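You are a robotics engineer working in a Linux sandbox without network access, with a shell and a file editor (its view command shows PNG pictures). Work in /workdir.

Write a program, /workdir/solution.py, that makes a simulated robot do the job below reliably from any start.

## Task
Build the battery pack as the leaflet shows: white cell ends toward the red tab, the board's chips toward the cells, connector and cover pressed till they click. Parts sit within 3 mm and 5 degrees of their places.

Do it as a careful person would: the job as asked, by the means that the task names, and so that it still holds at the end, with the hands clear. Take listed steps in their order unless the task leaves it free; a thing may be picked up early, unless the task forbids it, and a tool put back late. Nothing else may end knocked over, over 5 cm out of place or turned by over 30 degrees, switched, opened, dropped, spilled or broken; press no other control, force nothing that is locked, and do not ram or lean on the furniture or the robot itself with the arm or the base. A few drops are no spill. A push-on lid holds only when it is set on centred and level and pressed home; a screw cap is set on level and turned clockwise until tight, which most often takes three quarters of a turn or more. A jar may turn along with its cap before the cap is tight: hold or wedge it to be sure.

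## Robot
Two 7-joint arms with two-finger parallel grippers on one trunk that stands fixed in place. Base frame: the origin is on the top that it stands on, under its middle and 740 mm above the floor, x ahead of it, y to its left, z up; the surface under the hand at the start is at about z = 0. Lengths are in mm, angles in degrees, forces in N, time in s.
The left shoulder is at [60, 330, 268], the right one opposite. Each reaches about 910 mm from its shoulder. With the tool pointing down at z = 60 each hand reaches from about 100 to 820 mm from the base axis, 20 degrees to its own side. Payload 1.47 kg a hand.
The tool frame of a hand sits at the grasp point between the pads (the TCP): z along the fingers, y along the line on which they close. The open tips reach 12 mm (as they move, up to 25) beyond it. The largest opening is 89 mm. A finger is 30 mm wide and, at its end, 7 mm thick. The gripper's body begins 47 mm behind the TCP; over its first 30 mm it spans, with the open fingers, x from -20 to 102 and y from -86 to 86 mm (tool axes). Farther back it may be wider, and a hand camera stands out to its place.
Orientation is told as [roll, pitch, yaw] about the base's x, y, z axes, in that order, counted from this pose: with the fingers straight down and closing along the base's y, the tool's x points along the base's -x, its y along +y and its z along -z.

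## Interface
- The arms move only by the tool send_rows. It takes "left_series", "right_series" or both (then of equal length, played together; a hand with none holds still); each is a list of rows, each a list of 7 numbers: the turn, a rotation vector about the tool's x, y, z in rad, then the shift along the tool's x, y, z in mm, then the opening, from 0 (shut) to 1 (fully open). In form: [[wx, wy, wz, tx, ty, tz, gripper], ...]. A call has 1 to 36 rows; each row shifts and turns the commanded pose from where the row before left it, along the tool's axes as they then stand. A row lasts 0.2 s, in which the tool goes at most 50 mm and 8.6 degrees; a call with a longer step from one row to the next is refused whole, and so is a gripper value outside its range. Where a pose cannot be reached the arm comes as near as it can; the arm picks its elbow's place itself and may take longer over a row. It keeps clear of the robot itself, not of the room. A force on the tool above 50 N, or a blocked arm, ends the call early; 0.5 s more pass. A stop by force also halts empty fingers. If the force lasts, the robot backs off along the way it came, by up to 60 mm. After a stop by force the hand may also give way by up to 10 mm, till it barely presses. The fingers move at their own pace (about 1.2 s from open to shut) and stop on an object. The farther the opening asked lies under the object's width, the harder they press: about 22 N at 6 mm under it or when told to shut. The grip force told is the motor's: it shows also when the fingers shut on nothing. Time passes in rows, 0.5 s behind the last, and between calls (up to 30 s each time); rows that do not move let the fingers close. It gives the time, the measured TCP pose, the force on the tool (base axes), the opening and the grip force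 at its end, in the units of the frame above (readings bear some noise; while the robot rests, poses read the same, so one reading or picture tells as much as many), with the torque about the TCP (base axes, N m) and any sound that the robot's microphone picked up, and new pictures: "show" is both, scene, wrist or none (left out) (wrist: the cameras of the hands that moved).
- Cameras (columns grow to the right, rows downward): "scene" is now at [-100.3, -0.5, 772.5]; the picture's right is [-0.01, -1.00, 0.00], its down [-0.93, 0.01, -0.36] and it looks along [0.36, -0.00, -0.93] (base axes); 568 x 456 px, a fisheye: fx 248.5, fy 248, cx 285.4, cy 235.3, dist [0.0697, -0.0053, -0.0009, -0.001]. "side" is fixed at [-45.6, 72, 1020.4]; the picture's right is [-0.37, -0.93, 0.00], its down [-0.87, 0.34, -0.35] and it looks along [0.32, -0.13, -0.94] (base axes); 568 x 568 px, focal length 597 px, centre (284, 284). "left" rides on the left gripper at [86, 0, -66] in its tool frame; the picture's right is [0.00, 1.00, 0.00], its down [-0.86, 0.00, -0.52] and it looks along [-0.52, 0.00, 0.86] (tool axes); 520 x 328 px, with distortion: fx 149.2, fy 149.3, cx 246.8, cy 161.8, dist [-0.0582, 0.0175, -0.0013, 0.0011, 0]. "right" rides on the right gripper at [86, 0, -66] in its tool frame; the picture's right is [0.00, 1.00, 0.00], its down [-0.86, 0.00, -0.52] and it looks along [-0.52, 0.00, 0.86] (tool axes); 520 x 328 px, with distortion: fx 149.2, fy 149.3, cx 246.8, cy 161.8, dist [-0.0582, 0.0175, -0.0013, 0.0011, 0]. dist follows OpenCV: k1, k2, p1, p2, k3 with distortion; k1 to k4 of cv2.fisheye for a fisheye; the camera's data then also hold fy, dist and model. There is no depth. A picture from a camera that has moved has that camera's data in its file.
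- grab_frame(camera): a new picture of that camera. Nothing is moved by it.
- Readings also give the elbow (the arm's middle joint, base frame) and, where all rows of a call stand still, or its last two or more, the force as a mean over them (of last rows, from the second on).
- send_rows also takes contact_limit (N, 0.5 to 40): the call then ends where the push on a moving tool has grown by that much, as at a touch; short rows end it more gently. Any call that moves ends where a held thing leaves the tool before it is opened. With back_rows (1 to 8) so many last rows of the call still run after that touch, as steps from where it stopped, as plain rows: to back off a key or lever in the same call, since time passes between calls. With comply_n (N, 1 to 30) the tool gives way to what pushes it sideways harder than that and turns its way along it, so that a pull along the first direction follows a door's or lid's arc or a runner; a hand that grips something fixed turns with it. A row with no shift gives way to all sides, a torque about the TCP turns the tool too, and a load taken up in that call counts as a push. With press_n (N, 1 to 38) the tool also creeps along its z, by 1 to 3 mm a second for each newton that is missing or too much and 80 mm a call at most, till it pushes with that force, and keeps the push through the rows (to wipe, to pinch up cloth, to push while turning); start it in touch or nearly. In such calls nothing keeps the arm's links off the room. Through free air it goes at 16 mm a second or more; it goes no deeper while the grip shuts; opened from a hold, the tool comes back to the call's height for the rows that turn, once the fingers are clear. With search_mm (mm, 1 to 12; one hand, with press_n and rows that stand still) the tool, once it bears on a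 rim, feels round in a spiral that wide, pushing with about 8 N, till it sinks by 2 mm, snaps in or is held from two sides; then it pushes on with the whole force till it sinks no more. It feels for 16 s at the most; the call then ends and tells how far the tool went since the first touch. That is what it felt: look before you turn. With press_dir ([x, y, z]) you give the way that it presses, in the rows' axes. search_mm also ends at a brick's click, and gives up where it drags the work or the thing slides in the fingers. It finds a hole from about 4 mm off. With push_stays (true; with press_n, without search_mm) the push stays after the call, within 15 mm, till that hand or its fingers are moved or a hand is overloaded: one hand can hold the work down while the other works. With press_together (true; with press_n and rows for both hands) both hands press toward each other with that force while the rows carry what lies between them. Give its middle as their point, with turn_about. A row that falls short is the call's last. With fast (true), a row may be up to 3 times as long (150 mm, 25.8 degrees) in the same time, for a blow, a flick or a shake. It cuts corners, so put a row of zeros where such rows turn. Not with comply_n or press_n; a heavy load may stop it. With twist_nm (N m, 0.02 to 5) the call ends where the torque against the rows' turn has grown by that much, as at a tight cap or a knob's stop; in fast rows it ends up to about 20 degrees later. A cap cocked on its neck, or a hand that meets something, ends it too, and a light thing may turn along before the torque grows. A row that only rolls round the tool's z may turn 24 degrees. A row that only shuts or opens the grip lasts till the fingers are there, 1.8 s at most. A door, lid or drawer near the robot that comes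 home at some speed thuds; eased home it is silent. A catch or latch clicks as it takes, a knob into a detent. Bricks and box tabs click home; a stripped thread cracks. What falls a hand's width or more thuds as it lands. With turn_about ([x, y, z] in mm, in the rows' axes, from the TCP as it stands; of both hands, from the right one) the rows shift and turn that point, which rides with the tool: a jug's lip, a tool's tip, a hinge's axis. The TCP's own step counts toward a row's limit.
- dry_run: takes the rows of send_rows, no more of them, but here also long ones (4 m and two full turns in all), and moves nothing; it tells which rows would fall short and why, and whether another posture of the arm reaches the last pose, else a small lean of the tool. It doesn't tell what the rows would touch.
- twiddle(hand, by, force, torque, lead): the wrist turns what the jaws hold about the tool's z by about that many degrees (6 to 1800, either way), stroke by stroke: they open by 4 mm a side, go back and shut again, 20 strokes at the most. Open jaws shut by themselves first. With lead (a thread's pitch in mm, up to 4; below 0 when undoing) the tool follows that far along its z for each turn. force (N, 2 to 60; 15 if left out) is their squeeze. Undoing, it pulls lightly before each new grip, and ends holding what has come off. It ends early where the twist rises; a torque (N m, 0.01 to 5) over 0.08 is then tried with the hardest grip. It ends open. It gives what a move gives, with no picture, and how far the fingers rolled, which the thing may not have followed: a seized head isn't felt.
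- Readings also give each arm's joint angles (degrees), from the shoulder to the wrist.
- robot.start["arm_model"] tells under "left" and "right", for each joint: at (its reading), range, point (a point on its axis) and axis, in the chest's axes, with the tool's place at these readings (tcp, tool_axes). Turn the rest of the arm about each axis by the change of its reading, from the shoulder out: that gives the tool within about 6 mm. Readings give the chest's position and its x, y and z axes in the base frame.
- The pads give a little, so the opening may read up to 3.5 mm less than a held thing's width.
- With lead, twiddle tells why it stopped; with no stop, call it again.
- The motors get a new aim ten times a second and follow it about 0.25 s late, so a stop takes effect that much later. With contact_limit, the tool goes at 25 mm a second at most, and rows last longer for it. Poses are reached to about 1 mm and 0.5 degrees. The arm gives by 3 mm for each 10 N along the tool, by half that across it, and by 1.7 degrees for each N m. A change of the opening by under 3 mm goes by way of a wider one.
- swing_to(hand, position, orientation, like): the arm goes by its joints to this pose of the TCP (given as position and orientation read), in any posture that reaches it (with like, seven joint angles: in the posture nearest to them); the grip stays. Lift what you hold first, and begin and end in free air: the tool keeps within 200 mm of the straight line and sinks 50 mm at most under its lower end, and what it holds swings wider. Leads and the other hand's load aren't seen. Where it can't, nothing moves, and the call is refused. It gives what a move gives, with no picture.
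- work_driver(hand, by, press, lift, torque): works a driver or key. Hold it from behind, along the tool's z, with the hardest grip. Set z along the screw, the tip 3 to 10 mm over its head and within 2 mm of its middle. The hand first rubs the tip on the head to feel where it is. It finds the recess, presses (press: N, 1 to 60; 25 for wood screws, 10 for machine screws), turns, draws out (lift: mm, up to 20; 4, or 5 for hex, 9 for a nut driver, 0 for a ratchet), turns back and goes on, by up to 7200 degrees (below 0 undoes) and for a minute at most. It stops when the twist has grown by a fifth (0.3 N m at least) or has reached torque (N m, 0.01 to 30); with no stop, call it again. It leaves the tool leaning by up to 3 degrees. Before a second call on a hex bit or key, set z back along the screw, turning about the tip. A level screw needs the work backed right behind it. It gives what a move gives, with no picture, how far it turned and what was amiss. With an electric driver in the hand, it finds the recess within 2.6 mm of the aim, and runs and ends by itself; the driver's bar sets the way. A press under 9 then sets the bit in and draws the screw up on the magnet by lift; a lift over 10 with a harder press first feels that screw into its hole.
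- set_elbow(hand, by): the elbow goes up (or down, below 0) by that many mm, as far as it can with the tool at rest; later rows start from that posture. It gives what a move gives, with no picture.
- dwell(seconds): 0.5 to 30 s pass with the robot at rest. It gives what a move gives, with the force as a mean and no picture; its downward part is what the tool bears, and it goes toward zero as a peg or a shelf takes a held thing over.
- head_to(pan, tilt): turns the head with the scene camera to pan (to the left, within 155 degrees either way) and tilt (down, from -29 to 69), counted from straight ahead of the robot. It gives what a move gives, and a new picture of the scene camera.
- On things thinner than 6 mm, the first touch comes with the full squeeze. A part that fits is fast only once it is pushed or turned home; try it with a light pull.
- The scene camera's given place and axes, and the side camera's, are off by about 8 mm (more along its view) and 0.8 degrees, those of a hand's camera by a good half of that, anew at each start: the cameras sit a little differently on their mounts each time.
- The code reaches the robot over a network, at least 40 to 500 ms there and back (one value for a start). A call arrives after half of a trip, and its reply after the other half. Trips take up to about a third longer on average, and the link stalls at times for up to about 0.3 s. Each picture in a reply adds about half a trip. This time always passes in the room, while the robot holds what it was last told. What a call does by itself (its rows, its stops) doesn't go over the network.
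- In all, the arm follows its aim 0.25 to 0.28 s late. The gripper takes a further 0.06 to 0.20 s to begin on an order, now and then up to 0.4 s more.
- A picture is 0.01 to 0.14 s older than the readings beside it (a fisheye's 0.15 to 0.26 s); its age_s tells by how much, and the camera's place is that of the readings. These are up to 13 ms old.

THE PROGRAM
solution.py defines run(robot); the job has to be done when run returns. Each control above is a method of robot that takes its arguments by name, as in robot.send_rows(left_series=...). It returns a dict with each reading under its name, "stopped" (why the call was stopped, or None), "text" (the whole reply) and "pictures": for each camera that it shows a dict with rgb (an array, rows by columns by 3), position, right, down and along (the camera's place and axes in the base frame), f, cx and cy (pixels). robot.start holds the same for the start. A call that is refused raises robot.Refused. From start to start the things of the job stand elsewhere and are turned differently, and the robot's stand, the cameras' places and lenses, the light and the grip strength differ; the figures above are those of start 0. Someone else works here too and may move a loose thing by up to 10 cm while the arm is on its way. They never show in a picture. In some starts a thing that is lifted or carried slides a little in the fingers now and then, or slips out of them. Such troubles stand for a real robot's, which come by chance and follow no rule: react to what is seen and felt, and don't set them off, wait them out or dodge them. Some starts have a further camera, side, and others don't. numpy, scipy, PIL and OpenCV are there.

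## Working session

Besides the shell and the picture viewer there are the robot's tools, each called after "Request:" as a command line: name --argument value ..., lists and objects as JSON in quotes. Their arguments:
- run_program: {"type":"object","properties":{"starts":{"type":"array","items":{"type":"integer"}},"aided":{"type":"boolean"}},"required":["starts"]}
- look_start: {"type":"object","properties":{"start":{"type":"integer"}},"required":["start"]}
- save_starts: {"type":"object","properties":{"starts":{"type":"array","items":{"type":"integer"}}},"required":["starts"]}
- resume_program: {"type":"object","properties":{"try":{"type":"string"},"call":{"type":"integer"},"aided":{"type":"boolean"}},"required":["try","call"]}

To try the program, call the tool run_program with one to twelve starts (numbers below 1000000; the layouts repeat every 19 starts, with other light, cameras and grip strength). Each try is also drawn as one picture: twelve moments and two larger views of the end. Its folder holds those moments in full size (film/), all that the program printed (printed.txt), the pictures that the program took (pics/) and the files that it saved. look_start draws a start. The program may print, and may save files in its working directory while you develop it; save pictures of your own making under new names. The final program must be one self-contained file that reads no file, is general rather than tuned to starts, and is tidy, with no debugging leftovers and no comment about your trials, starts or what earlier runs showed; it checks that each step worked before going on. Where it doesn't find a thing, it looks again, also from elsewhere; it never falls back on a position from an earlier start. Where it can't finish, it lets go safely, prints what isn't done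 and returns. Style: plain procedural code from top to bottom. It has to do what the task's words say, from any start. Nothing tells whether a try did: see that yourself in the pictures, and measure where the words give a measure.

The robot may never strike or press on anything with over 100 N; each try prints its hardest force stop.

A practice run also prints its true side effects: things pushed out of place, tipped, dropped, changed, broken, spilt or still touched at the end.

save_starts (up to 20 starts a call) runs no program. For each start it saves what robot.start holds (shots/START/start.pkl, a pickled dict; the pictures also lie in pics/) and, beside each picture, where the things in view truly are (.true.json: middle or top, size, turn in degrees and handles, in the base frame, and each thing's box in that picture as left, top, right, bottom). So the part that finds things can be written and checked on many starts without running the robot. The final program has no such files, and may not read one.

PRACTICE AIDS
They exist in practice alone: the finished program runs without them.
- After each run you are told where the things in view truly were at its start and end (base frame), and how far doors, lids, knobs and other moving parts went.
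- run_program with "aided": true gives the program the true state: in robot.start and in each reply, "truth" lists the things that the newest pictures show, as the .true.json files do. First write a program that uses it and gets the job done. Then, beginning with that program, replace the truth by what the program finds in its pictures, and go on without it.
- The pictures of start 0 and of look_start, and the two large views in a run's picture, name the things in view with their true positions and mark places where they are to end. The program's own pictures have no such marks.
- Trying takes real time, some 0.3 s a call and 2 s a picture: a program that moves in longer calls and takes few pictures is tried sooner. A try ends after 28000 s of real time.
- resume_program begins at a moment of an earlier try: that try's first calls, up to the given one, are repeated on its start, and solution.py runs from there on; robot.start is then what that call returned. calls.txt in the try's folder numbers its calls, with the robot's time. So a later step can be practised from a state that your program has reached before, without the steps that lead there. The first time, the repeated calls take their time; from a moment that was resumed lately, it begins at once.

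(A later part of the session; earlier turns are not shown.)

```bash
cd /workdir; sed -n 400,750p dev/src/e_job.py
```

```text
        return False
    put_away(way['hand'])
    return True


def strays(view, kind, point, last):
    """Where a part that got away may lie in a view of a point, the likeliest pose first."""
    stray, lying = 'stray ' + kind, 'stray cover' if kind == 'cover' else 'flat ' + kind
    found = matches(view, stray, point, 250, screens(stray))
    found += [match for holder in of_kind('holder') if kind == 'plate' for match in plates_on(view, holder)]
    found.sort(key=lambda match: min(apart(match[1], last), 150) / 600 - match[0])
    return [pointing_like(laid_down(view, lying, pose), last) for score, pose, _ in found if score > 0.55]


def rests_on(kinds, pose, size=(0, 0, 0)):
    """Whether something of this size and pose lies on a thing of one of these kinds, in whole or in part."""
    points = apply(at_height(pose, 0), np.linspace((-0.5, 0, 0), (0.5, 0, 0), 9) * size)
    return any(box_gap(points, *boxes_of(thing)[0]).min() < max(size[1] / 2, 8)
               for thing in THINGS if thing['kind'] in kinds)


def in_slot(slot, fixture='holder'):
    return {'kind': slot[0], 'pose': the(fixture)['pose'] @ level(*slot[1], slot[2]), 'slot': slot, 'fixture': fixture}


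def retrieve(seat):
    """Get back a small part that is missing: from its slot or seat, from what it fell on, or from the table."""
    kind, lost = seat[0], LOST[seat[0]]
    last, homes = lost['pose'], [in_slot(lost['slot'], lost['fixture'])] if 'slot' in lost else []
    over_seat = in_slot((kind, np.add(seat[1], (0, 0, 4)), seat[2][0]), 'shell')
    near = [home for home in [*homes, over_seat] if math.dist(home['pose'][:2, 3], last[:2, 3]) < 20]
    for count, aside, places in ((2, 0, near), (2, 4, near), (12, 0, []), (4, -4, homes), (12, 7, [over_seat])):
        for way in pick_ways(places, fitting_grips(kind))[:1]:
            with contextlib.suppress(Setback):
                pick(way, 'seated')
                return put_away(way['hand']) if kind == 'plate' else None
            rise(way['hand'], HOVER)
            the(way['thing']['fixture'])
        for point in places_to_look(last)[:count]:
            view = look_down_on(point)
            for pose in strays(view, kind, point, last)[:2] if view else ():
                if not rests_on(FIXTURES, pose) and inspect(kind, pose, view) or lift_off(kind, pose @ shift(y=aside)):
                    return None
        for place, side in itertools.product(places, (13, -13) if kind == 'plate' else ()):
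            if lift_off(kind, place['pose'] @ shift(y=side)):
                return None
    raise Failure(f'the {kind} that got away cannot be had back')


def free_cover():
    """Take the cover off what it fell on, if it lies on something."""
    last = LOST['cover']['pose']
    view = look_down_on(last[:2, 3])
    for pose in strays(view, 'cover', last[:2, 3], last)[:1] if view else ():
        if rests_on(SHOWS_ON['stray cover'], pose, SIZE['cover']):
            lift_off('cover', pose)


def feel_for_cell():
    """Pinch along the top of the filled bays, where a cell that fell does not show against the others."""
    for x in sorted({x for kind, (x, _, _), _ in LOAD['shell'] if kind == 'cell'}, reverse=True):
        if any(lift_off('cell', the('shell')['pose'] @ shift(x + along, -2)) for along in (-12, 25)):
            return


# ---------------------------------------------------------------- building

def is_filled(seat):
    return any(part[:2] == seat[:2] for part in LOAD['shell'])


def come_over(hand, way):
    """Bring the hand over a seat and look at the shell. Tells the tool's pose at the seat."""
    shell = the('shell')
    if not shell.get('views'):
        look_at_whole(hand, shell, way[1])
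    travel(hand, way[1])
    look_closely(hand, shell)
    shell['views'] = []
    move(hand, at_height(shell['pose'] @ way[2], HOVER))
    check_held(hand)
    return shell['pose'] @ way[2]


def slot_in(hand, kind, pose, clicks):
    """Push the held part down into its seat, a little to the sides if it rides on a rim."""
    for x, y in NUDGES:
        line_up(hand, shift(z=20 if kind == 'cover' else 14) @ pose @ shift(x, y))
        lower(hand, shift(z=-6) @ pose @ shift(x, y), 8)
        short = press(hand, 18 if kind == 'cover' else 6) - pose[2, 3]
        check_held(hand)
        if NOW['clicks'] > clicks or (kind != 'cover' and abs(short) < (3 if kind == 'connector' else 5)):
            return
        if short < 0:
            break
    raise Setback(f'the {kind} does not go into its seat')


def press_home(hand, seat, clicks):
    """Press on a part with shut fingers.

    Tells how far its top stands above where it should be, whether it is home, and on which side along the tool's x
    it stands higher.
    """
    kind, middle, _ = seat
    top = (the('shell')['pose'] @ shift(*middle))[2, 3] + SIZE[kind][2] / 2
    pose = at_height(AIM[hand], top + np.abs(AIM[hand][2, :3]) @ (15, 0, tip_reach(0)))
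    move(hand, shift(z=13) @ pose)
    set_opening(hand, 0)
    lower(hand, shift(z=-5) @ pose, 4)
    for force in (6, 14, 24, 34) if kind in ('connector', 'cover') else (5, 14):
        excess = press(hand, force) - pose[2, 3]
        home = NOW['clicks'] > clicks if kind in ('connector', 'cover') else abs(excess + 0.5) < 2
        if home or not -2.5 < excess < 5:
            break
    side = np.sign(pose[:3, 1] @ NOW['reply'][hand + '_moment'])
    move(hand, shift(z=13) @ pose, step=5)
    return excess, home, side


def push_in(hand, seat, pose):
    """Slot the held part in and press it home; one that stays high or does not click is taken out again.

    A leaning hand is first turned upright, since only level fingertips feel a part that is high at one end.
    """
    kind, held, clicks = seat[0], HELD[hand][1], NOW['clicks']
    slot_in(hand, kind, pose, clicks)
    thing = let_go(hand, GRIP[kind][3])
    if pose[2, 2] > -0.99:
        upright = max((grip['pose'] for grip in fitting_grips(kind)), key=lambda grip: (held @ grip)[0, 0])
        pose, held = pose @ held @ upright, inverse(upright)
        move(hand, shift(z=13) @ pose)
    excess, home, side = press_home(hand, seat, clicks)
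    if excess < -2.5:
        raise Setback(f'the {kind} is not in its seat')
    if not home:
        set_opening(hand, GRIP[kind][3] + 3)
        lower(hand, at_height(AIM[hand], pose[2, 3] + max(excess, 3.5)), 6)
        grip_and_lift(hand, thing, shift(x=1.3 * side) @ held)
        raise Setback(f'the {kind} did not go home')
    rise(hand, HOVER)


def let_down(hand, pose):
    """Go down over a cell's bay as far as the plates let the fingers. Tells whether nothing was in the way."""
    line_up(hand, shift(z=24) @ pose)
    return lower(hand, shift(z=12.3) @ pose, 6) < 4


def cell_is_home(hand, seat):
    """Press on a cell in its bay and look at it. Tells whether it lies all the way down and the right way round."""
    down = press_home(hand, seat, NOW['clicks'])[1]
    rise(hand, HOVER)
    set_opening(hand, GRIP['cell'][2])
    home = the('shell')['pose'] @ shift(*seat[1])
    cell = {'kind': 'cell', 'pose': home}
    return down and track([look(hand)], cell, (4, 1)) and apart(cell['pose'], home) < 3.5


def lay_cell(hand, seat, pose):
    """Let the held cell down between its plates and let it drop home."""
    if not let_down(hand, pose):
        raise Setback('something is in the way of the cell')
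    check_held(hand)
    let_go(hand, GRIP['cell'][3])
    if not cell_is_home(hand, seat):
        raise Setback('the cell did not drop into its bay')


def settle(pose):
    """Centre a cell that fell into a free bay the right way round. Tells whether it is home there."""
    shell, local = the('shell')['pose'], inverse(the('shell')['pose']) @ pose
    bays = [seat for seat in SEATS if seat[0] == 'cell' and math.dist(seat[1][:2], local[:2, 3]) < 7]
    for seat, hand in itertools.product(bays, (NOW['hand'], OTHER[NOW['hand']])):
        way = seat_way(hand, fitting_grips('cell')[0]['pose'], seat, shell)
        if way and not is_filled(seat) and abs(heading(local[:3, 0])) < 10:
            use(hand)
            set_opening(hand, 86)
            if let_down(hand, come_over(hand, way)):
                set_opening(hand, SIZE['cell'][0] - 1)
                set_opening(hand, GRIP['cell'][3])
            home = cell_is_home(hand, seat)
            if home:
                LOAD['shell'].append((*seat[:2], 0))
            return home
    return False


def insert(hand, seat):
    """Put the held part into its seat and make sure that it is home."""
    kind = seat[0]
    way = seat_way(hand, inverse(HELD[hand][1]), seat, the('shell')['pose'])
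    if way is None:
        put_away(hand)
        raise Setback(f'the {hand} hand cannot put the {kind} in')
    pose = come_over(hand, way)
    if kind == 'cover':
        check_cover(hand)
    if kind == 'cell':
        lay_cell(hand, seat, pose)
    else:
        push_in(hand, seat, pose)


def account_for(seat):
    """Make sure that it is known where all parts of a seat's kind are."""
    kind = seat[0]
    if kind in PINCH and kind in LOST:
        retrieve(seat)
        return
    if kind == 'cover' and kind in LOST:
        free_cover()
    search([kind])
    if kind == 'cell' and missing(kind) > 0:
        feel_for_cell()
        search([kind])


def pick_for(seat):
    """Pick a part up with a hand that can put it in its seat; an awkward one is only put where that is easy."""
    kind = seat[0]
    things = of_kind(kind) + [in_slot(slot) for slot in LOAD['holder'] if slot[0] == kind]
    if not things:
        raise Setback(f'no {kind} is to be found')
    way = direct_way(things, seat)
    if way['cost'] > 6 and kind in LEANS:
        way = direct_way(things, seat, LEANS[kind])
    if way['cost'] > 10:
        for other in pick_ways([thing for thing in things if 'slot' not in thing], fetching_grips(kind))[:1]:
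            if other['cost'] < way['cost'] - 4 and put_aside(
                    other, 40, lambda spot: direct_way([{'kind': kind, 'pose': spot}], seat)['cost'] < 6):
                return
    if way['seat cost'] > 6 and make_room():
        return
    if way['cost'] == math.inf:
        BARRED.clear()
        if kind in PINCH and 'slot' not in things[0]:
            forget(things[0])
            if lift_off(kind, things[0]['pose']):
                return
        lose_sight(the('holder') if 'slot' in things[0] else things[0])
    pick(way, 'seated')
    if kind == 'cell':
        check_cell(way['hand'])
    if kind == 'cover':
        check_cover(way['hand'])


def fetch(seat):
    """Do the next thing that is needed to get a part for a seat into a hand."""
    kind = seat[0]
    if not LOAD['shell'] and make_room():
        for hand in HANDS:
            calibrate(hand)
    if kind != 'cover' and not the('shell').get('views'):
        look_at_whole(NOW['hand'], the('shell'), posture_of(NOW['hand']))
    if missing(kind, exact=False) > 0:
        account_for(seat)
    if HELD or kind in PINCH and missing(kind, exact=False) > 0:
        return
    fallen = [cell for cell in of_kind('cell') if rests_on(['shell'], cell['pose'])]
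    if fallen:
        forget(fallen[0])
        if not settle(fallen[0]['pose']):
            lift_off('cell', fallen[0]['pose'] @ shift(*RANDOM.uniform(-2, 2, 2)))
    elif of_kind('flat ' + kind):
        pick_flat(the('flat ' + kind))
    else:
        pick_for(seat)


def fill(seat):
    """Fill one seat."""
    for _ in range(8):
        hand = next(iter(HELD), None)
        if hand is None:
            fetch(seat)
        elif HELD[hand][0]['kind'] == seat[0]:
            insert(hand, seat)
            LOAD['shell'].append((*seat[:2], seat[2][0]))
        else:
            put_away(hand)
        if is_filled(seat):
            BARRED.clear()
            return
    raise Setback(f'no {seat[0]} came to hand')


def persist(step, *arguments):
    """Do a step, and again after each setback; a part that keeps failing is laid down and taken anew."""
    for attempt in range(20):
        try:
            for hand in HANDS if attempt else ():
                rise(hand, HOVER)
                check_held(hand)
            if attempt % 4 == 3 and HELD:
                put_away(next(iter(HELD)))
            return step(*arguments)
        except (Setback, NOW['robot'].Refused) as setback:
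            reason = setback
            print(f'Setback: {reason}.')
    raise Failure(str(reason))


def withdraw():
    """Lay down what is still held and take both hands away from the work."""
    for hand in HANDS:
        rise(hand, HOVER)
        if hand in HELD:
            put_away(hand)
        park(hand)


def prepare():
    """Find out how the room and the things stand, and how the cameras sit."""
    survey()
    for hand in HANDS:
        view_of(hand, NOW['robot'].start['pictures'][hand])
    persist(withdraw)
    view = survey()
    for kind in FIXTURES:
        notice(view, kind, (0, 0), 1000)
    LOST['shell'] = the('shell')
    search(['shell'])
    views = [view for hand in HANDS for view in persist(calibrate, hand)]
    for leaflet in of_kind('leaflet'):
        track(views, leaflet, (32, 16, 8, 4, 1), least=0)
    for thing in THINGS:
        thing['rough'] = thing['kind'] not in ('shell', 'leaflet')
    search(LOOSE)


def run(robot):
    """Build the pack, seat by seat."""
    NOW.update(robot=robot, reply=robot.start, hand='right', clicks=0, regrips=0)
    LOAD.update(holder=list(SLOTS), shell=[])
    for hand in HANDS:
        AIM[hand], OPENING[hand] = tool(hand), 88.5
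    try:
        prepare()
        for seat in SEATS:
            if not is_filled(seat):
                persist(fill, seat)
    except Failure as failure:
        print(f'Stopped: {failure}. Not built in:', ', '.join(seat[0] for seat in SEATS if not is_filled(seat)))
    try:
        persist(withdraw)
    except Failure as failure:
        print(f'The hands are not put away: {failure}.')
```

```bash
cd /workdir; cat dev/z_dev.py dev/z_exp.py dev/mkres.py dev/z_slip.py dev/z_truth.py dev/mk.sh dev/rp.py dev/pm.py; cat runs/049_start260/printed.txt; ls runs/049_start260; head -c 6000 runs/049_start260/log.txt
```

```text
# ---------------------------------------------------------------- development only
import pickle, time
np.set_printoptions(linewidth=200, precision=1, suppress=True)
LOG = open('log.txt', 'w')
def log(*a):
    print('%6.1f' % NOW['reply']['t'], *a, file=LOG, flush=True)
COUNT=[0]
_view_of=view_of
def view_of(camera,picture):
    COUNT[0]+=1; r=NOW['reply']
    pickle.dump({'pic':picture,'truth':r.get('truth'),'read':{k:v for k,v in r.items() if k not in('pictures','text','truth')},'cam':camera,'held':{h:(v[0]['kind'],v[1]) for h,v in HELD.items()},
      'state':pickle.dumps(([{k:v for k,v in t.items() if k not in('views','origin')} for t in THINGS],LOAD,ROOM,MOUNT,TINT,{h:({k:v for k,v in t.items() if k not in('views','origin')},p) for h,(t,p) in HELD.items()},AIM,OPENING,BARRED))},open('%03d_%s.pkl'%(COUNT[0],camera),'wb'))
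    return _view_of(camera,picture)
_call=call
def call(control,**a):
    try: r=_call(control,**a)
    except NOW['robot'].Refused as e:
        log('REFUSED',control,str(e)[:150],np.array(a.get('like',0)),posture_of(a.get('hand','left'))); raise
    if control=='swing_to':
        d=np.abs(posture_of(a['hand'])-a['like']).max()
        if d>3 or r['stopped']: log('  swing off',d,np.array(a['like']),posture_of(a['hand']),r['stopped'])
    elif r['stopped'] and 'contact_limit' not in a: log('  STOP',r['stopped'])
    if r.get('heard'): log('  heard',r['heard'])
    return r
_move=move
def move(hand,pose,**k):
    q=posture_of(hand); d=apart(AIM[hand],pose); ok=_move(hand,pose,**k); e=apart(tool(hand),pose)
    if (e>3 and not NOW['reply']['stopped'] and 'press_n' not in k) or np.abs(posture_of(hand)-q).max()>8+d/3: log('  move err %.1f d %.0f'%(e,d),q,posture_of(hand))
    return ok
_travel=travel
def travel(hand,goal):
    try: _travel(hand,goal)
    except Setback:
        log('  no travel',hand,posture_of(hand),goal,gaps_of(hand,[posture_of(hand),goal],OPENING[hand],HELD.get(hand),posture_of(OTHER[hand])).ravel()); raise
class Setback(Exception):
    def __init__(s,m): super().__init__(m); log('SETBACK',m,'#%d'%COUNT[0])
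def pp(P): return '(%.1f %.1f %.1f|%.1f)'%(*P[:3,3],heading(P[:3,0]))
_fit=fit
def fit(views,thing,reaches,with_mount=False):
    b=thing['pose']; r=_fit(views,thing,reaches,with_mount)
    log('    fit #%d'%COUNT[0],thing['kind'],pp(thing['pose']),'d',pp(inverse(b)@thing['pose']),(np.array(r[0])*100).astype(int),'%.0f'%r[1]); return r
def wrap_log(name,show):
    f=globals()[name]
    def g(*a,**k):
        r=f(*a,**k); log(name,show(r,*a,**k)); return r
    globals()[name]=g
def pre_log(name,show):
    f=globals()[name]
    def g(*a,**k):
        log(name,show(*a,**k)); return f(*a,**k)
    globals()[name]=g
wrap_log('press',lambda r,h,f:'%g N -> z %.1f F %s M %s'%(f,r,NOW['reply'][h+'_wrist_force'],(np.array(NOW['reply'][h+'_moment'])@tool(h)[:3,:3]).round(2).tolist()))
wrap_log('press_home',lambda r,h,s,c:'%s %.1f %s %d'%(s[0],*r))
wrap_log('lower',lambda r,h,p,l:'z %.1f of %.1f %s'%(tool(h)[2,3],p[2,3],bool(NOW['reply']['stopped'])))
wrap_log('search',lambda r,k:str({x:missing(x) for x in k if missing(x)})+' '+' '.join(t['kind'][:2]+'(%.0f,%.0f)'%tuple(t['pose'][:2,3]) for t in THINGS if t['kind'] in k))
wrap_log('measure_table',lambda r,v:str({k:int(x) for k,x in ROOM.items()}))
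pre_log('pick',lambda w,u:'%s %s cost %.1f grip %.1f %s %s'%(w['thing']['kind'],w['hand'],w['cost'],w['grip']['cost'],pp(w['thing']['pose']),w['above']))
pre_log('set_down',lambda h,s,o:pp(s[1]))
wrap_log('fill',lambda r,s:'DONE %d %s'%(len(LOAD['shell']),s[0]))

wrap_log('settle',lambda r,c:'%s %s'%(pp(c),r))
wrap_log('inspect',lambda r,k,p,o:'%s %s -> %s'%(k,pp(p),[(t['kind'],pp(t['pose']),t.get('upright')) for t in THINGS[-1:] if r]))
pre_log('shove',lambda k,p:k+pp(p))
wrap_log('lift_off',lambda r,k,p:'%s %s %s'%(k,pp(p),r))
wrap_log('strays',lambda r,v,k,p,l:'#%d '%COUNT[0]+' '.join(pp(p) for p in r))
wrap_log('marks_on',lambda r,v,p,l:'%.3f'%r)
wrap_log('meeting',lambda r,g,h,k:'%s %s %s'%(g,*r[0]))
pre_log('reach_down',lambda w:'%s %s'%(w['thing']['kind'],pp(w['thing']['pose'])))
pre_log('retrieve',lambda s:s[0]+' '+pp(LOST[s[0]]['pose']))

def run(robot):
    restore(robot); hand='left'
    for h in HANDS: AIM[h]=tool(h)
    OPENING['left']=0; BARRED.clear()
    log('q',posture_of('left'),posture_of('right'),pp(tool(hand)),width(hand))
    c=min(of_kind('cell'),key=lambda t:t['pose'][0,3]); forget(c); HELD[hand]=c,inverse(shift(z=30-tool(hand)[2,3])@tool(hand))@c['pose']
    log('gaps',gaps_of(hand,posture_of(hand),0,HELD[hand],posture_of('right')))
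    global route
    _r=route
    def route(h,g,m):
        c=_r(h,g,m); log('route',m,len(c),g); return c
    persist(withdraw)
"""mkres.py run n -> z_res.py restoring the state at picture n; prints the call number"""
import sys,glob,base64,pickle; from cam import load
d=load(glob.glob(f'/workdir/runs/{sys.argv[1]}/{int(sys.argv[2]):03d}_*.pkl')[0]); t=d['read']['t']
open('z_res.py','w').write('''
import base64
def restore(robot):
    NOW.update(robot=robot, reply=robot.start, hand=%r, clicks=0, regrips=0)
    for g,s in zip((THINGS,LOAD,ROOM,MOUNT,TINT,HELD,AIM,OPENING,BARRED),pickle.loads(base64.b64decode(%r))):
        g.clear(); g.extend(s) if isinstance(g,list) else g.update(s)
'''%(d['cam'],base64.b64encode(d['state'])))
print([l.split()[0] for l in open(f'/workdir/runs/{sys.argv[1]}/calls.txt') if abs(float(l.split()[1])-t)<.11],t)

# ---- simulated slips (development only): PLAN maps the number of parts built in to a slip
SAID=[]; RNG=np.random.default_rng(SEED)
def truth_log(kind):
    T=[o for o in NOW['reply'].get('truth') or [] if o['name']==NAMES[kind]]
    homes=[apply(t['pose'],p[1]) for f in('holder','shell') for t in of_kind(f) for p in LOAD[f]]
    for o in T:
        if min([math.dist(o['centre'],h) for h in homes],default=99)>4 and (kind!='cell' or min([math.dist(o['centre'],t['pose'][:3,3]) for t in of_kind('cell')],default=99)>8):
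            m=(kind,o['centre'],'yaw',o['yaw'],'tilt',o.get('tilt'),o['foot_top_z'])
            if m not in SAID: log('    TRUE #%d'%COUNT[0],*m); SAID.append(m)
def slip(hand):
    w=width(hand); g=min(1,(w+RNG.uniform(5,9))/89); d=RNG.normal(0,JOLT,2); a=math.radians(RNG.choice((-1,1))*SPIN)
    call('send_rows',**{hand+'_series':[[a,0,0,0,0,0,0],[a,0,0,0,0,0,0],[0,0,0,*d,0,g],[0,0,0,*d,0,g],[0,0,0,*-d,0,g],[0,0,0,*-d,0,g],[-a,0,0,0,0,0,g],[-a,0,0,0,0,0,g]]}); call('send_rows',**{hand+'_series':[[0]*7]})
    log('SLIP',HELD[hand][0]['kind'],pp(tool(hand))); NOW['slipped']=part_of(HELD[hand][0])
def due(hand,how):
    n=len(LOAD['shell'])
    if hand in HELD and HELD[hand][0]['kind']==SEATS[n][0] and PLAN.get(n,'x')[0]==how: return PLAN.pop(n)
_rise=rise
def rise(hand,height):
    d=due(hand,'r')
    if d: _rise(hand,AIM[hand][2,3]+d[1]); slip(hand)
    _rise(hand,height)
_swing=swing
def swing(hand,start,goal):
    d=due(hand,'s') if np.abs(goal-start).max()>20 else None
    if d:
        mid=start+(goal-start)*d[1]; _swing(hand,start,mid); slip(hand); return False
    return _swing(hand,start,goal)
_line_up=line_up
def line_up(hand,pose):
    d=due(hand,'l')
    if d:
        S=the('shell')['pose']; move(hand,shift(*S[:3,:3]@(*d[1][:2],0))@AIM[hand]@turn('z',d[1][2])); slip(hand); check_held(hand)
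    _line_up(hand,pose)
_look=look
def look(hand):
    v=_look(hand)
    if NOW.get('slipped') and not HELD: truth_log(NOW['slipped'])
    return v
_fill=fill
def fill(seat):
    _fill(seat); NOW['slipped']=None

# ---- experiment helpers (aided)
NAMES={'plate':'contact plate','board':'protection board','connector':'connector block','cell':'battery cell','cover':'battery cover'}
def true_near(kind,point,reply=None):
    T=[o for o in (reply or NOW['reply']).get('truth') or [] if o['name']==NAMES[kind]]
    return sorted(T,key=lambda o:math.dist(o['centre'][:2],point[:2]))
def tshow(o): return str({k:v for k,v in o.items() if k not in('name','box','boxes','box_px')})[:230]
def let_drop(hand,velocity,spin=0):
    """open the fingers while the hand moves"""
    thing,pose=HELD.pop(hand); v=np.array(velocity)*.2@AIM[hand][:3,:3]; w=width(hand)
    rows=[[math.radians(spin)*.2,0,0,*v,g] for g in (0,(w+8)/89,(w+8)/89,(w+8)/89,(w+8)/89)]
    call('send_rows',**{hand+'_series':rows}); AIM[hand]=tool(hand); OPENING[hand]=w+8
    return thing
def snaps(hand,point,distances=(280,170)):
    for d in distances:
        q=lookout(hand,point[:2],d)
        if q is not None:
            with contextlib.suppress(Setback): travel(hand,q); look(hand)
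#!/bin/bash
cd /workdir/dev; cat "$@" > ../solution.py; python3 -m pyflakes ../solution.py 2>/dev/null | grep -v redefinition | head
"""replay helpers: restore the program's state at a logged picture"""
import sys,glob,re,time,os,pickle; sys.path.insert(0,'/workdir/dev')
from cam import load,save
from layouts import truth as truth0
D='/workdir/dev/'
exec(compile(''.join(open(f).read() for f in sorted(glob.glob(D+'src/*.py'))),'sol','exec'),globals())
np.set_printoptions(linewidth=200,precision=1,suppress=True)
KIND={'battery shell':'shell','battery cell':'cell','battery cover':'cover','connector block':'connector','contact plate':'plate','protection board':'board','slotted plate holder':'holder','ribbed cell holder':'rack'}
def thing_of(o):
    k=KIND.get(o['name'])
    if not k: return None
    P=level(*o['centre'],o['yaw'])
    if k=='shell': P=P@shift(-8.5,-11.2,0)
    if k=='plate' and o['size'][0]<o['size'][1]: P=P@turn('z',90)
    if k in('holder','rack'): P=at_height(P,2)
    return {'kind':k,'pose':P}
def pp(P): return '(%.1f %.1f %.1f|%.1f)'%(*P[:3,3],heading(P[:3,0]))
def path(run,n): return glob.glob(f'/workdir/runs/{run}*/{n:03d}_*.pkl')[0]
def at(run,n):
    f=path(run,n); d=load(f); NOW.update(reply=d['read'],hand=d['cam'] if d['cam'] in HANDS else 'right',clicks=0)
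    for g,s in zip((THINGS,LOAD,ROOM,MOUNT,TINT,HELD,AIM,OPENING,BARRED),pickle.loads(d['state'])):
        g.clear(); g.extend(s) if isinstance(g,list) else g.update(s)
    v=view_of(d['cam'],d['pic']); v['file']=f; v['raw']=d['truth'] or []; v['truth']=[t for t in map(thing_of,d['truth'] or []) if t]; return v
def layout(s): return [t for t in map(thing_of,truth0(s%19)) if t]
COL={'table':(90,130,200),'green':(0,220,0),'red':(255,0,0),'navy':(0,0,255),'pale':(255,255,200),'dark':(0,0,0)}
def layer_image(v): return np.clip(sum(v['layers'][k][...,None]*np.array(c) for k,c in COL.items()),0,255).astype(np.uint8)
def sheet(ims,nc,name='a'):
    ims=list(ims); h=max(i.shape[0] for i in ims); w=max(i.shape[1] for i in ims)
    ims=[np.pad(i,((0,h-i.shape[0]),(0,w-i.shape[1]),(0,0))) for i in ims]
    while len(ims)%nc: ims.append(ims[0]*0)
    save(f'/workdir/tmp/{name}.png',np.vstack([np.hstack(ims[k:k+nc]) for k in range(0,len(ims),nc)]).astype(np.uint8))
def wire(im,v,pose,size,s,col):
    C=box_corners(pose,size)
    for a,b in itertools.combinations(range(8),2):
        if bin(a^b).count('1')==1:
            L=np.linspace(C[a],C[b],12)
            if apply(inverse(v['pose']),L)[:,2].min()>5: cv2.polylines(im,[((project(v,L)+.5)*s*8-4).astype(np.int32)],False,col,1,cv2.LINE_AA,3)
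def draw(v,things=None,s=1,around=None,r=60,col=(255,255,0),layers=False):
    im=cv2.resize(layer_image(v) if layers else v['rgb'].astype(np.uint8),None,fx=s,fy=s,interpolation=cv2.INTER_CUBIC)
    for t in THINGS if things is None else things:
        for p,z in boxes_of(t): wire(im,v,p,z,s,col)
    if around is not None:
        x,y=(project(v,np.array(around,float))*s).astype(int); R=int(r*s); im=np.pad(im,((3*R,3*R),(3*R,3*R),(0,0)))[y+2*R:y+4*R,x+2*R:x+4*R].copy()
    cv2.putText(im,re.sub(r'.*start|\.pkl','',v['file']),(5,15),0,.5,(255,0,255),1); return im
STARTS=tuple(int(re.search(r"\d+",os.path.basename(f))[0]) for f in sorted(glob.glob("/workdir/tmp/mount*.pkl")))
def files(s,tag='*',run='012'): return sorted(glob.glob(f'/workdir/runs/{run}_start{s}/[0-9][0-9][0-9]_{tag}.pkl'))
def old_world(s):
    THINGS.clear(); MOUNT.clear(); TINT.clear(); HELD.clear(); LOAD.update(holder=list(SLOTS),shell=[]); OPENING.update(left=88,right=88)
    ROOM.update(right=-560,left=560,back=-50,front=700); MOUNT.update(load(f'/workdir/tmp/mount{s}.pkl')[0])
def old(f):
    d=load(f); NOW['reply']=d['read']; HELD.clear()
    for h,(k,P) in d['held'].items(): HELD[h]=({'kind':k},P)
    v=view_of(d['cam'],d['pic']); v['truth']=[t for t in map(thing_of,d['truth']) if t]; v['file']=f; return v
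def leaflet_of(s):
    o=[o for T in [truth0(s%19)]+[load(f)['truth'] for f in files(s)[:8]] for o in T if o['name']=='leaflet'][0]; return level(*o['centre'][:2],0,wrap(o['yaw']+90+90)%180-90)@shift(-96,0,0)
def marks(im,v,t,s,reach=1):
    P,N=edge_marks(v,t,reach,screens(t['kind'])); W=apply(t['pose'],P); e=np.sum(apply(inverse(v['pose']),W)*N,1)
    for p,x in zip(project(v,W),e): cv2.circle(im,tuple(((p+.5)*s).astype(int)),1,(255,0,255) if np.isnan(x) else (255,255,0) if abs(x)<.8 else (255,0,0),-1)
    return im
"""pm.py run n1,n2,... [cols] [scale] -> tmp/a.png from a run's pics/"""
import sys,glob
from PIL import Image, ImageDraw
d='/workdir/runs/'+sys.argv[1]+'/pics/'; ns=sys.argv[2].split(','); nc=int(sys.argv[3]) if len(sys.argv)>3 else 4; s=float(sys.argv[4]) if len(sys.argv)>4 else 1
w,h=int(520*s),int(328*s); W=Image.new('RGB',(w*nc,h*-(-len(ns)//nc)))
for i,n in enumerate(ns):
    f=glob.glob(d+'%03d_*.png'%int(n))[0]; im=Image.open(f).convert('RGB').resize((w,h),Image.LANCZOS); ImageDraw.Draw(im).text((5,5),f.split('/')[-1],fill=(255,255,0)); W.paste(im,((i%nc)*w,(i//nc)*h))
W.save('/workdir/tmp/'+(sys.argv[5] if len(sys.argv)>5 else 'a')+'.png')
Setback: the left arm finds no way.
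Setback: the left arm finds no way.
Setback: the left arm finds no way.
calls.txt
film
film.png
log.txt
printed.txt
solution.py
 616.7 q [-134.7   96.3 -105.4  170.    57.5  107.9  -65.6] [  1.  -25.3  -0.5  95.2  -0.2 109.9 -86. ] (34.8 203.2 78.3|-116.4) 18.0
 616.7 gaps [[117.1  -5.4  47.7]]
 616.7 set_down (247.9 13.0 30.0|-116.4)
 616.7 route 36 0 [ 60.1   5.2   7.  137.2 -19.9  52.8 -35.1]
 616.7 route 24 0 [ 60.1   5.2   7.  137.2 -19.9  52.8 -35.1]
 616.7 route 10 0 [ 60.1   5.2   7.  137.2 -19.9  52.8 -35.1]
 616.7 SETBACK the left arm finds no way #0
 616.7   no travel left [-134.7   96.3 -105.4  170.    57.5  107.9  -65.6] [ 60.1   5.2   7.  137.2 -19.9  52.8 -35.1] [117.1  -5.4  47.7 192.3  76.1  47.5]
 616.7 set_down (247.9 13.0 30.0|-116.4)
 616.7 route 36 0 [ 83.8   5.4 -16.8 137.3 -17.3  52.2 -37.1]
 616.7 route 24 0 [ 83.8   5.4 -16.8 137.3 -17.3  52.2 -37.1]
 616.7 route 10 0 [ 83.8   5.4 -16.8 137.3 -17.3  52.2 -37.1]
 616.7 SETBACK the left arm finds no way #0
 616.7   no travel left [-134.7   96.3 -105.4  170.    57.5  107.9  -65.6] [ 83.8   5.4 -16.8 137.3 -17.3  52.2 -37.1] [117.1  -5.4  47.7 192.3  73.8  47.5]
 616.7 set_down (247.9 13.0 30.0|-116.4)
 616.7 route 36 0 [102.8   6.3 -35.9 137.5 -14.8  51.6 -39.1]
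 616.7 route 24 0 [102.8   6.3 -35.9 137.5 -14.8  51.6 -39.1]
 616.7 route 10 0 [102.8   6.3 -35.9 137.5 -14.8  51.6 -39.1]
 616.7 SETBACK the left arm finds no way #0
 616.7   no travel left [-134.7   96.3 -105.4  170.    57.5  107.9  -65.6] [102.8   6.3 -35.9 137.5 -14.8  51.6 -39.1] [117.1  -5.4  47.7 192.3  71.6  47.5]
 616.7 set_down (247.9 13.0 30.0|-116.4)
 616.7 route 36 0 [124.2   9.3 -57.3 137.7  -9.7  50.8 -43.1]
 616.7 route 24 0 [124.2   9.3 -57.3 137.7  -9.7  50.8 -43.1]
 616.7 route 10 5 [124.2   9.3 -57.3 137.7  -9.7  50.8 -43.1]
 631.4   swing off 3.6073976125763636 [-115.    73.1  -89.6  147.5   28.5   84.5  -62.9] [-115.3   69.5  -89.4  147.6   26.4   83.   -60.4] None
 633.0 REFUSED swing_to it found no way there; nothing moved [ -40.2   28.1 -102.   157.8   17.    76.   -64.7] [-103.6   64.9 -126.2  170.8   24.8   86.1  -73.1]
 635.9 REFUSED swing_to it found no way there; nothing moved [ 22.4  -7.7 -77.2 144.8   9.8  66.5 -57.2] [ -39.7   27.7 -102.3  157.7   16.5   75.9  -64.1]
 641.6   swing off 5.572970332664141 [124.2   9.3 -57.3 137.7  -9.7  50.8 -43.1] [118.6   7.9 -51.8 137.8 -11.5  50.8 -41.9] None
 644.8 lower z 29.4 of 28.0 True
 648.0 route 36 2 [  0.  -25.    0.   95.    0.  110.  -41.5]
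```

```bash
cd /workdir; grep -v "    fit" runs/048_start260/log.txt | grep -n -i -E "refused|no travel|setback|pick|set_down|DONE|swing off" | cut -c1-260 | sed -n 1,140p
```

```text
4:  18.0   swing off 3.6319213227672122 [  73.1    8.4    0.   134.2   -0.    37.4 -151.1] [  69.5    8.6    3.6  134.1   -0.7   37.4 -150.4] None
5:  20.6   swing off 3.356197258563194 [  84.3   24.5  -11.8  107.1   -0.8   68.1 -106.1] [  81.2   24.2   -8.4  107.1   -2.1   68.1 -105. ] None
7:  95.5 pick plate right cost 1.0 grip 0.0 (322.7 -103.5 13.0|-10.4) [ 40.8  -7.3  -0.  153.2  -0.   34.1  51.2]
15: 130.5 fill DONE 1 plate
16: 131.8   swing off 3.7999999999999554 [ 76.2  15.6   0.  124.1  -0.   40.3 122.4] [ 72.6  15.6   3.8 124.2  -1.8  40.2 123.6] None
17: 132.5 pick plate right cost 0.0 grip 0.0 (315.8 -142.9 13.0|-10.4) [ 36.2 -13.1  -0.  159.   -0.   34.1  46.6]
20: 147.1   swing off 3.300000000000026 [ 69.8  17.6  -0.  121.1   0.   41.3 -64.3] [ 66.5  17.7   3.3 121.2  -1.4  41.1 -63.2] None
32: 177.9 fill DONE 2 plate
33: 179.0   swing off 6.002422867547452 [ 66.3   9.3  -0.  133.1   0.   37.7 -67.7] [ 60.3   9.3   6.  133.1  -1.8  37.7 -66.4] None
34: 179.8 pick plate right cost 0.4 grip 0.0 (308.3 -182.4 13.0|-10.4) [ 30.7 -19.1   0.  164.3   0.   34.8  41.1]
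37: 194.7   swing off 4.867212344412124 [ 74.1   7.3   0.  135.7  -0.   37.  -59.8] [ 69.2   7.4   4.7 135.8  -0.6  36.9 -59.6] None
43: 211.0 fill DONE 3 plate
44: 212.0   swing off 3.8284560685289364 [ 66.3   9.2  -0.  133.2   0.   37.6 -67.5] [ 62.5   9.3   3.7 133.1  -0.7  37.6 -67.2] None
45: 212.8 pick plate left cost 1.1 grip 0.0 (301.1 -221.8 13.0|-10.4) [  66.4   34.8   -0.    93.9    0.    51.3 -124. ]
46: 218.5   swing off 5.95000000000001 [  34.     4.9   -0.5   94.5   -0.2   80.7 -100.8] [  28.4    5.1    5.5   94.4   -0.8   80.8 -100.2] None
49: 233.0   swing off 3.863778552699955 [ 79.3  -3.1 -13.1 145.6  -1.2  44.1  14.2] [ 75.4  -2.9  -9.2 145.5  -1.   44.2  14. ] None
57: 255.2 fill DONE 4 plate
58: 258.1 pick board left cost 0.4 grip 0.0 (376.0 -174.5 13.0|-100.4) [ 57.9  33.6  -0.   96.    0.   50.5 -42.5]
66: 288.8 fill DONE 5 board
67: 290.1   swing off 3.8999999999998503 [ 57.7  -6.1   0.  151.9   0.   34.2 -78.3] [ 53.9  -6.    3.9 151.8   0.6  34.3 -78.7] None
68: 290.9 pick cell left cost 1.0 grip 0.0 (519.4 379.9 9.0|-33.8) [ -6.2  11.9  -0.  129.5   0.   38.7  50. ]
75: 327.3 fill DONE 6 cell
76: 330.4 pick cell right cost 1.0 grip 0.0 (269.4 221.8 9.0|-144.4) [ 69.2  32.6  -0.   97.5   0.   49.9 -56.4]
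77: 336.4   swing off 5.9000000000000234 [ 35.2   3.7  -0.3  96.4  -0.1  79.8 -61.4] [ 29.7   4.    5.6  96.2  -0.9  80.1 -60.6] None
84: 366.6 fill DONE 7 cell
85: 368.7 pick cell left cost 1.8 grip 0.0 (436.6 325.7 9.0|28.1) [  0.6  -2.    0.  147.4   0.   34.7 118.7]
86: 375.7   swing off 6.199999999999596 [  0.6  -2.    0.  147.4   0.   34.7 118.7] [ -5.5  -1.8   6.2 147.2   0.4  34.8 118.5] None
93: 405.4 fill DONE 8 cell
94: 407.9   swing off 3.4000000000001127 [ 49.6  -7.3  -0.  153.2  -0.   34.1  93.9] [ 46.2  -7.1   3.4 153.    0.9  34.3  93. ] None
95: 408.7 pick cell left cost 4.4 grip 0.0 (352.8 356.6 13.0|120.5) [  12.7  -18.9  -20.   163.2  -11.1   35.2 -146.7]
102: 444.6 fill DONE 9 cell
103: 447.1   swing off 3.299999999999837 [ 49.5  -7.3   0.  153.2   0.   34.1  93.9] [ 46.4  -7.1   3.3 153.1   0.9  34.   93.4] None
104: 447.9 pick cell left cost 7.4 grip 6.1 (164.2 389.5 9.0|-9.2) [-28.4 -13.7  22.7 160.9  -6.1  70.4 -13.2]
107: 462.1 set_down (455.2 370.0 30.1|-99.2)
109: 470.5 pick cell left cost 0.3 grip 0.0 (460.6 401.0 9.0|-99.0) [-10.1   3.    0.  141.2  -0.   35.7 -19.1]
110: 475.1   swing off 7.451815136378391 [-10.1   3.    0.  141.2  -0.   35.7 -19.1] [ -2.6   3.1  -7.3 141.2   0.3  35.7 -19.2] None
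117: 504.8 fill DONE 10 cell
118: 507.8 pick cell right cost 15.1 grip 2.5 (46.9 230.2 9.0|62.3) [  43.2   32.5   53.4  119.7  -64.6   38.1 -102. ]
119: 514.7 REFUSED swing_to it found no way there; nothing moved [  43.2   32.5   53.4  119.7  -64.6   38.1 -102. ] [ 22.3   3.6  26.1 107.5 -32.4  74.  -84.4]
120: 516.0 REFUSED swing_to it found no way there; nothing moved [  43.2   32.5   53.4  119.7  -64.6   38.1 -102. ] [ 33.   18.   39.6 113.6 -48.6  56.2 -93.1]
121: 517.9 REFUSED swing_to it found no way there; nothing moved [  43.2   32.5   53.4  119.7  -64.6   38.1 -102. ] [ 38.5  25.2  46.1 116.6 -56.6  47.1 -97.5]
122: 517.9 SETBACK the right arm finds no way #70
123: 517.9   no travel right [ 38.5  25.2  46.1 116.6 -56.6  47.1 -97.5] [  43.2   32.5   53.4  119.7  -64.6   38.1 -102. ] [133.5  36.   79.4 137.8   0.4  32.3]
124: 517.9 pick cell right cost 14.4 grip 4.2 (46.9 230.2 9.0|62.3) [  69.3   22.8   21.5  117.3    1.3   36.9 -154.4]
125: 517.9 REFUSED swing_to it found no way there; nothing moved [  69.3   22.8   21.5  117.3    1.3   36.9 -154.4] [ 38.5  25.2  46.1 116.6 -56.6  47.1 -97.5]
126: 517.9 REFUSED swing_to it found no way there; nothing moved [  53.9   24.    33.8  117.   -27.6   42.  -126. ] [ 38.5  25.2  46.1 116.6 -56.6  47.1 -97.5]
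127: 517.9 REFUSED swing_to it found no way there; nothing moved [  46.2   24.6   39.9  116.8  -42.1   44.5 -111.7] [ 38.5  25.2  46.1 116.6 -56.6  47.1 -97.5]
128: 517.9 SETBACK the right arm finds no way #70
129: 517.9   no travel right [ 38.5  25.2  46.1 116.6 -56.6  47.1 -97.5] [  69.3   22.8   21.5  117.3    1.3   36.9 -154.4] [133.5  36.   79.4 138.5   1.3  33.1]
130: 517.9 pick cell right cost 15.1 grip 4.2 (46.9 230.2 9.0|62.3) [  32.2   42.    63.1  114.9  -40.2   45.7 -126.4]
131: 517.9 REFUSED swing_to it found no way there; nothing moved [  32.2   42.    63.1  114.9  -40.2   45.7 -126.4] [ 38.5  25.2  46.1 116.6 -56.6  47.1 -97.5]
132: 517.9 REFUSED swing_to it found no way there; nothing moved [  35.4   33.6   54.6  115.8  -48.4   46.4 -112. ] [ 38.5  25.2  46.1 116.6 -56.6  47.1 -97.5]
133: 517.9 SETBACK the right arm finds no way #70
134: 517.9   no travel right [ 38.5  25.2  46.1 116.6 -56.6  47.1 -97.5] [  32.2   42.    63.1  114.9  -40.2   45.7 -126.4] [133.5  36.   79.4 137.8   1.3  33.1]
135: 517.9 pick cell right cost 16.8 grip 4.2 (46.9 230.2 9.0|62.3) [  24.1   61.9   78.7  112.5  -62.5   61.  -114.4]
136: 517.9 REFUSED swing_to it found no way there; nothing moved [  24.1   61.9   78.7  112.5  -62.5   61.  -114.4] [ 38.5  25.2  46.1 116.6 -56.6  47.1 -97.5]
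137: 517.9 REFUSED swing_to it found no way there; nothing moved [  31.3   43.6   62.4  114.5  -59.6   54.  -106. ] [ 38.5  25.2  46.1 116.6 -56.6  47.1 -97.5]
138: 517.9 REFUSED swing_to it found no way there; nothing moved [  34.9   34.4   54.3  115.6  -58.1   50.6 -101.7] [ 38.5  25.2  46.1 116.6 -56.6  47.1 -97.5]
139: 517.9 SETBACK the right arm finds no way #70
140: 517.9   no travel right [ 38.5  25.2  46.1 116.6 -56.6  47.1 -97.5] [  24.1   61.9   78.7  112.5  -62.5   61.  -114.4] [133.5  36.   79.4 138.6   1.3  33.1]
141: 517.9 pick cell right cost 17.3 grip 2.5 (46.9 230.2 9.0|62.3) [  25.8   87.2   94.3  118.7 -105.3   89.6  -98. ]
142: 523.2 REFUSED swing_to it found no way there; nothing moved [  25.8   87.2   94.3  118.7 -105.3   89.6  -98. ] [ -5.5  39.   75.2 111.  -41.1  84.1 -77.4]
143: 524.6   swing off 3.3928136400210036 [  9.8  63.9  85.4 114.8 -73.7  87.3 -87.2] [ 10.2  60.5  83.3 114.9 -71.3  84.4 -88. ] None
144: 524.6 REFUSED swing_to it found no way there; nothing moved [  25.8   87.2   94.3  118.7 -105.3   89.6  -98. ] [ 10.2  60.5  83.3 114.9 -71.3  84.4 -88. ]
145: 524.6 REFUSED swing_to it found no way there; nothing moved [ 17.8  75.5  89.8 116.7 -89.5  88.5 -92.6] [ 10.2  60.5  83.3 114.9 -71.3  84.4 -88. ]
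146: 524.6 SETBACK the right arm finds no way #70
147: 524.6   no travel right [ 10.2  60.5  83.3 114.9 -71.3  84.4 -88. ] [  25.8   87.2   94.3  118.7 -105.3   89.6  -98. ] [137.9  75.4  29.5 135.5   4.9  32.3]
148: 524.6 pick cell right cost 17.7 grip 2.5 (46.9 230.2 9.0|62.3) [-136.8  -32.5 -126.6  119.7  -64.6   38.1 -102. ]
149: 524.6 SETBACK the right arm finds no way #70
150: 524.6   no travel right [ 10.2  60.5  83.3 114.9 -71.3  84.4 -88. ] [-136.8  -32.5 -126.6  119.7  -64.6   38.1 -102. ] [137.9  75.4  29.5 137.8   0.4  32.3]
151: 524.6 pick cell right cost 17.7 grip 4.2 (46.9 230.2 9.0|62.3) [-142.4  -35.9 -124.   115.9  -30.8   41.8 -132.4]
152: 524.6 SETBACK the right arm finds no way #70
153: 524.6   no travel right [ 10.2  60.5  83.3 114.9 -71.3  84.4 -88. ] [-142.4  -35.9 -124.   115.9  -30.8   41.8 -132.4] [137.9  75.4  29.5 137.7   1.3  33.1]
154: 524.6 pick cell left cost 17.8 grip 4.1 (46.9 230.2 9.0|62.3) [ 52.4 -82.8  69.8 172.2  52.1  96.2 -58.2]
155: 548.3   swing off 86.88738272180137 [ 60.8 -98.4 -10.  136.8  23.4 126.6  19. ] [-14.3 -76.4 -15.  129.6   7.1 151.4 -67.9] None
156: 548.3 REFUSED swing_to it found no way there; nothing moved [ 52.4 -82.8  69.8 172.2  52.1  96.2 -58.2] [-14.3 -76.4 -15.  129.6   7.1 151.4 -67.9]
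157: 550.6 REFUSED swing_to it found no way there; nothing moved [ 52.4 -82.8  69.8 172.2  52.1  96.2 -58.2] [ 57.6 -90.   29.9 154.6  37.4 110.8 -19.1]
158: 551.8 REFUSED swing_to it found no way there; nothing moved [ 52.4 -82.8  69.8 172.2  52.1  96.2 -58.2] [ 57.  -84.1  49.  163.7  43.6 101.5 -36.8]
159: 552.9   swing off 3.646623321791651 [ 53.4 -84.7  59.8 167.8  48.5 100.  -48.6] [ 55.7 -81.1  58.2 168.3  46.7  97.  -46.3] None
160: 552.9 REFUSED swing_to it found no way there; nothing moved [ 52.4 -82.8  69.8 172.2  52.1  96.2 -58.2] [ 55.7 -81.1  58.2 168.3  46.7  97.  -46.3]
161: 552.9 SETBACK the left arm finds no way #70
162: 552.9   no travel left [ 55.7 -81.1  58.2 168.3  46.7  97.  -46.3] [ 52.4 -82.8  69.8 172.2  52.1  96.2 -58.2] [433.2  37.   87.1 390.1  28.   32.3]
163: 552.9 pick cell left cost 17.8 grip 6.1 (46.9 230.2 9.0|62.3) [ 62.4 -29.8  52.9 166.4  14.3  74.3 -24. ]
166: 563.8 set_down (277.7 55.5 30.1|-117.7)
168: 576.6 pick cell left cost 2.9 grip 0.0 (280.1 60.6 9.0|62.4) [ 50.7  -7.1  -0.  153.   -0.   34.1  23.2]
169: 580.9   swing off 3.6999999999999487 [ 50.7  -7.1  -0.  153.   -0.   34.1  23.2] [ 54.4  -7.   -3.7 153.   -0.6  34.1  23.8] None
176: 611.7 fill DONE 11 cell
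177: 614.7 pick connector left cost 0.0 grip 0.0 (225.7 -169.8 8.0|131.8) [ 71.7  22.   -0.  114.5   0.   43.5  23.4]
186: 646.5 fill DONE 12 connector
187: 646.5 pick cover right cost 1.0 grip 0.0 (384.4 92.0 9.5|84.8) [ 52.5  22.9   0.  113.1  -0.   44.  -32.4]
196: 692.0 fill DONE 13 cover
```

```bash
cd /workdir; cat runs/047_start260/printed.txt; echo; cat runs/047_start264/printed.txt; cat dev/rf5.py dev/rf6.py
```

```text
Setback: the cell did not drop into its bay.
Setback: the cell did not drop into its bay.
Setback: the right arm finds no way.
Setback: the right arm finds no way.
Setback: the right arm finds no way.
Setback: the right arm finds no way.
Setback: the right arm finds no way.
Setback: the left arm finds no way.
Setback: the left arm finds no way.
Setback: the left arm finds no way.
Setback: the left arm finds no way.
Setback: the left arm finds no way.
Setback: the left arm finds no way.
Setback: the left arm finds no way.
Setback: the left arm finds no way.
Setback: the left arm finds no way.
Setback: the left arm finds no way.
Setback: the left arm finds no way.
Setback: the left arm finds no way.
Setback: the left arm finds no way.
Setback: the left arm finds no way.
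Setback: the left arm finds no way.
Stopped: the left arm finds no way. Not built in: cell, connector, cover
Setback: the left arm finds no way.
Setback: the left arm finds no way.
Setback: the left arm finds no way.

Setback: the plate slipped from the hand.
Setback: the fingers did not get down to the plate.
Setback: the fingers did not get down to the plate.
Setback: the plate lies otherwise than it seemed.
Setback: the plate is not where it was last seen.
Setback: the plate is not where it was last seen.
Setback: the left arm finds no way.
Stopped: the plate that got away cannot be had back. Not built in: plate, plate, plate, board, cell, cell, cell, cell, cell, cell, connector, cover
from rp import *
OPENING.update(left=60,right=60); LOAD.update(holder=[],shell=[]); ROOM.update(right=-600,left=600,back=-90,front=680)
def parts(hand,q,op=40):
    P,R=arm_spheres(hand,q,op); P=P[0]; x,y,z=P.T; s=SIDE[hand]
    col=lambda sg: np.hypot(np.hypot(x-SHOULDER[0],y+sg*SHOULDER[1]),np.maximum(z-SHOULDER[2],0))-72-R
    own=col(s)[11:]; oth=col(-s); trunk=np.min([np.hypot(x,y)-32,np.hypot(x+z/8,y)-np.interp(z,(400,650),(25,50)),np.hypot(np.maximum(np.hypot(x,y)-50,0),np.maximum(z-15,0))],0)-R
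    o,S=arm_spheres(OTHER[hand],PARKED,60); d=np.linalg.norm(P[R>9,None]-o[0,S>9],axis=-1)-R[R>9,None]-S[S>9]
    return np.array([own.min(),oth.min(),trunk.min(),d.min()]),(int(own.argmin())+11,int(oth.argmin()),int(trunk.argmin()))
num=lambda s: np.array(s.split(),float)
ref=[];acc=[]
for f in sorted(glob.glob('/workdir/runs/0[234]*/log.txt')):
    L=open(f).read().split('\n'); hand=None
    for i,l in enumerate(L):
        m=re.search(r'pick (.*) (left|right) cost.*\[(.*)\]',l)
        if m: hand=m[2]
        if 'no travel' in l and any('REFUSED swing' in k for k in L[i-3:i]):
            h=l.split()[3]; a,b=re.findall(r'\[([^\]]*)\]',l)[:2]; ref.append((f[14:26],h,num(a),num(b)))
    for p in glob.glob(os.path.dirname(f)+'/[0-9][0-9][0-9]_[lr]*.pkl'):
        pass
for r,h,a,b in ref: print(r,h,'got to',parts(h,a)[0],'goal',*parts(h,b),b)
exec(open('rf5.py').read().split("num=lambda")[0])
R=[]
for f in sorted(glob.glob('/workdir/runs/0[234]*/[0-9][0-9][0-9]_[lr]*.pkl')):
    D=load(f); h=D['cam']; q=np.array(D['read'][h+'_joint angles'])
    if int(os.path.basename(f)[:3])<4: continue
    R.append((parts(h,q,D['read'][h+'_width'])[0],f[14:],q))
G=np.array([r[0] for r in R]); print(len(G))
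for k,n in enumerate(('own col','other col','trunk','other arm')):
    print(n,[(t,int((G[:,k]<t).sum())) for t in (0,10,20,25,30,35,40)])
    if k!=2:
        for i in np.argsort(G[:,k])[:7]: print('   ',R[i][1],R[i][0],R[i][2])
```

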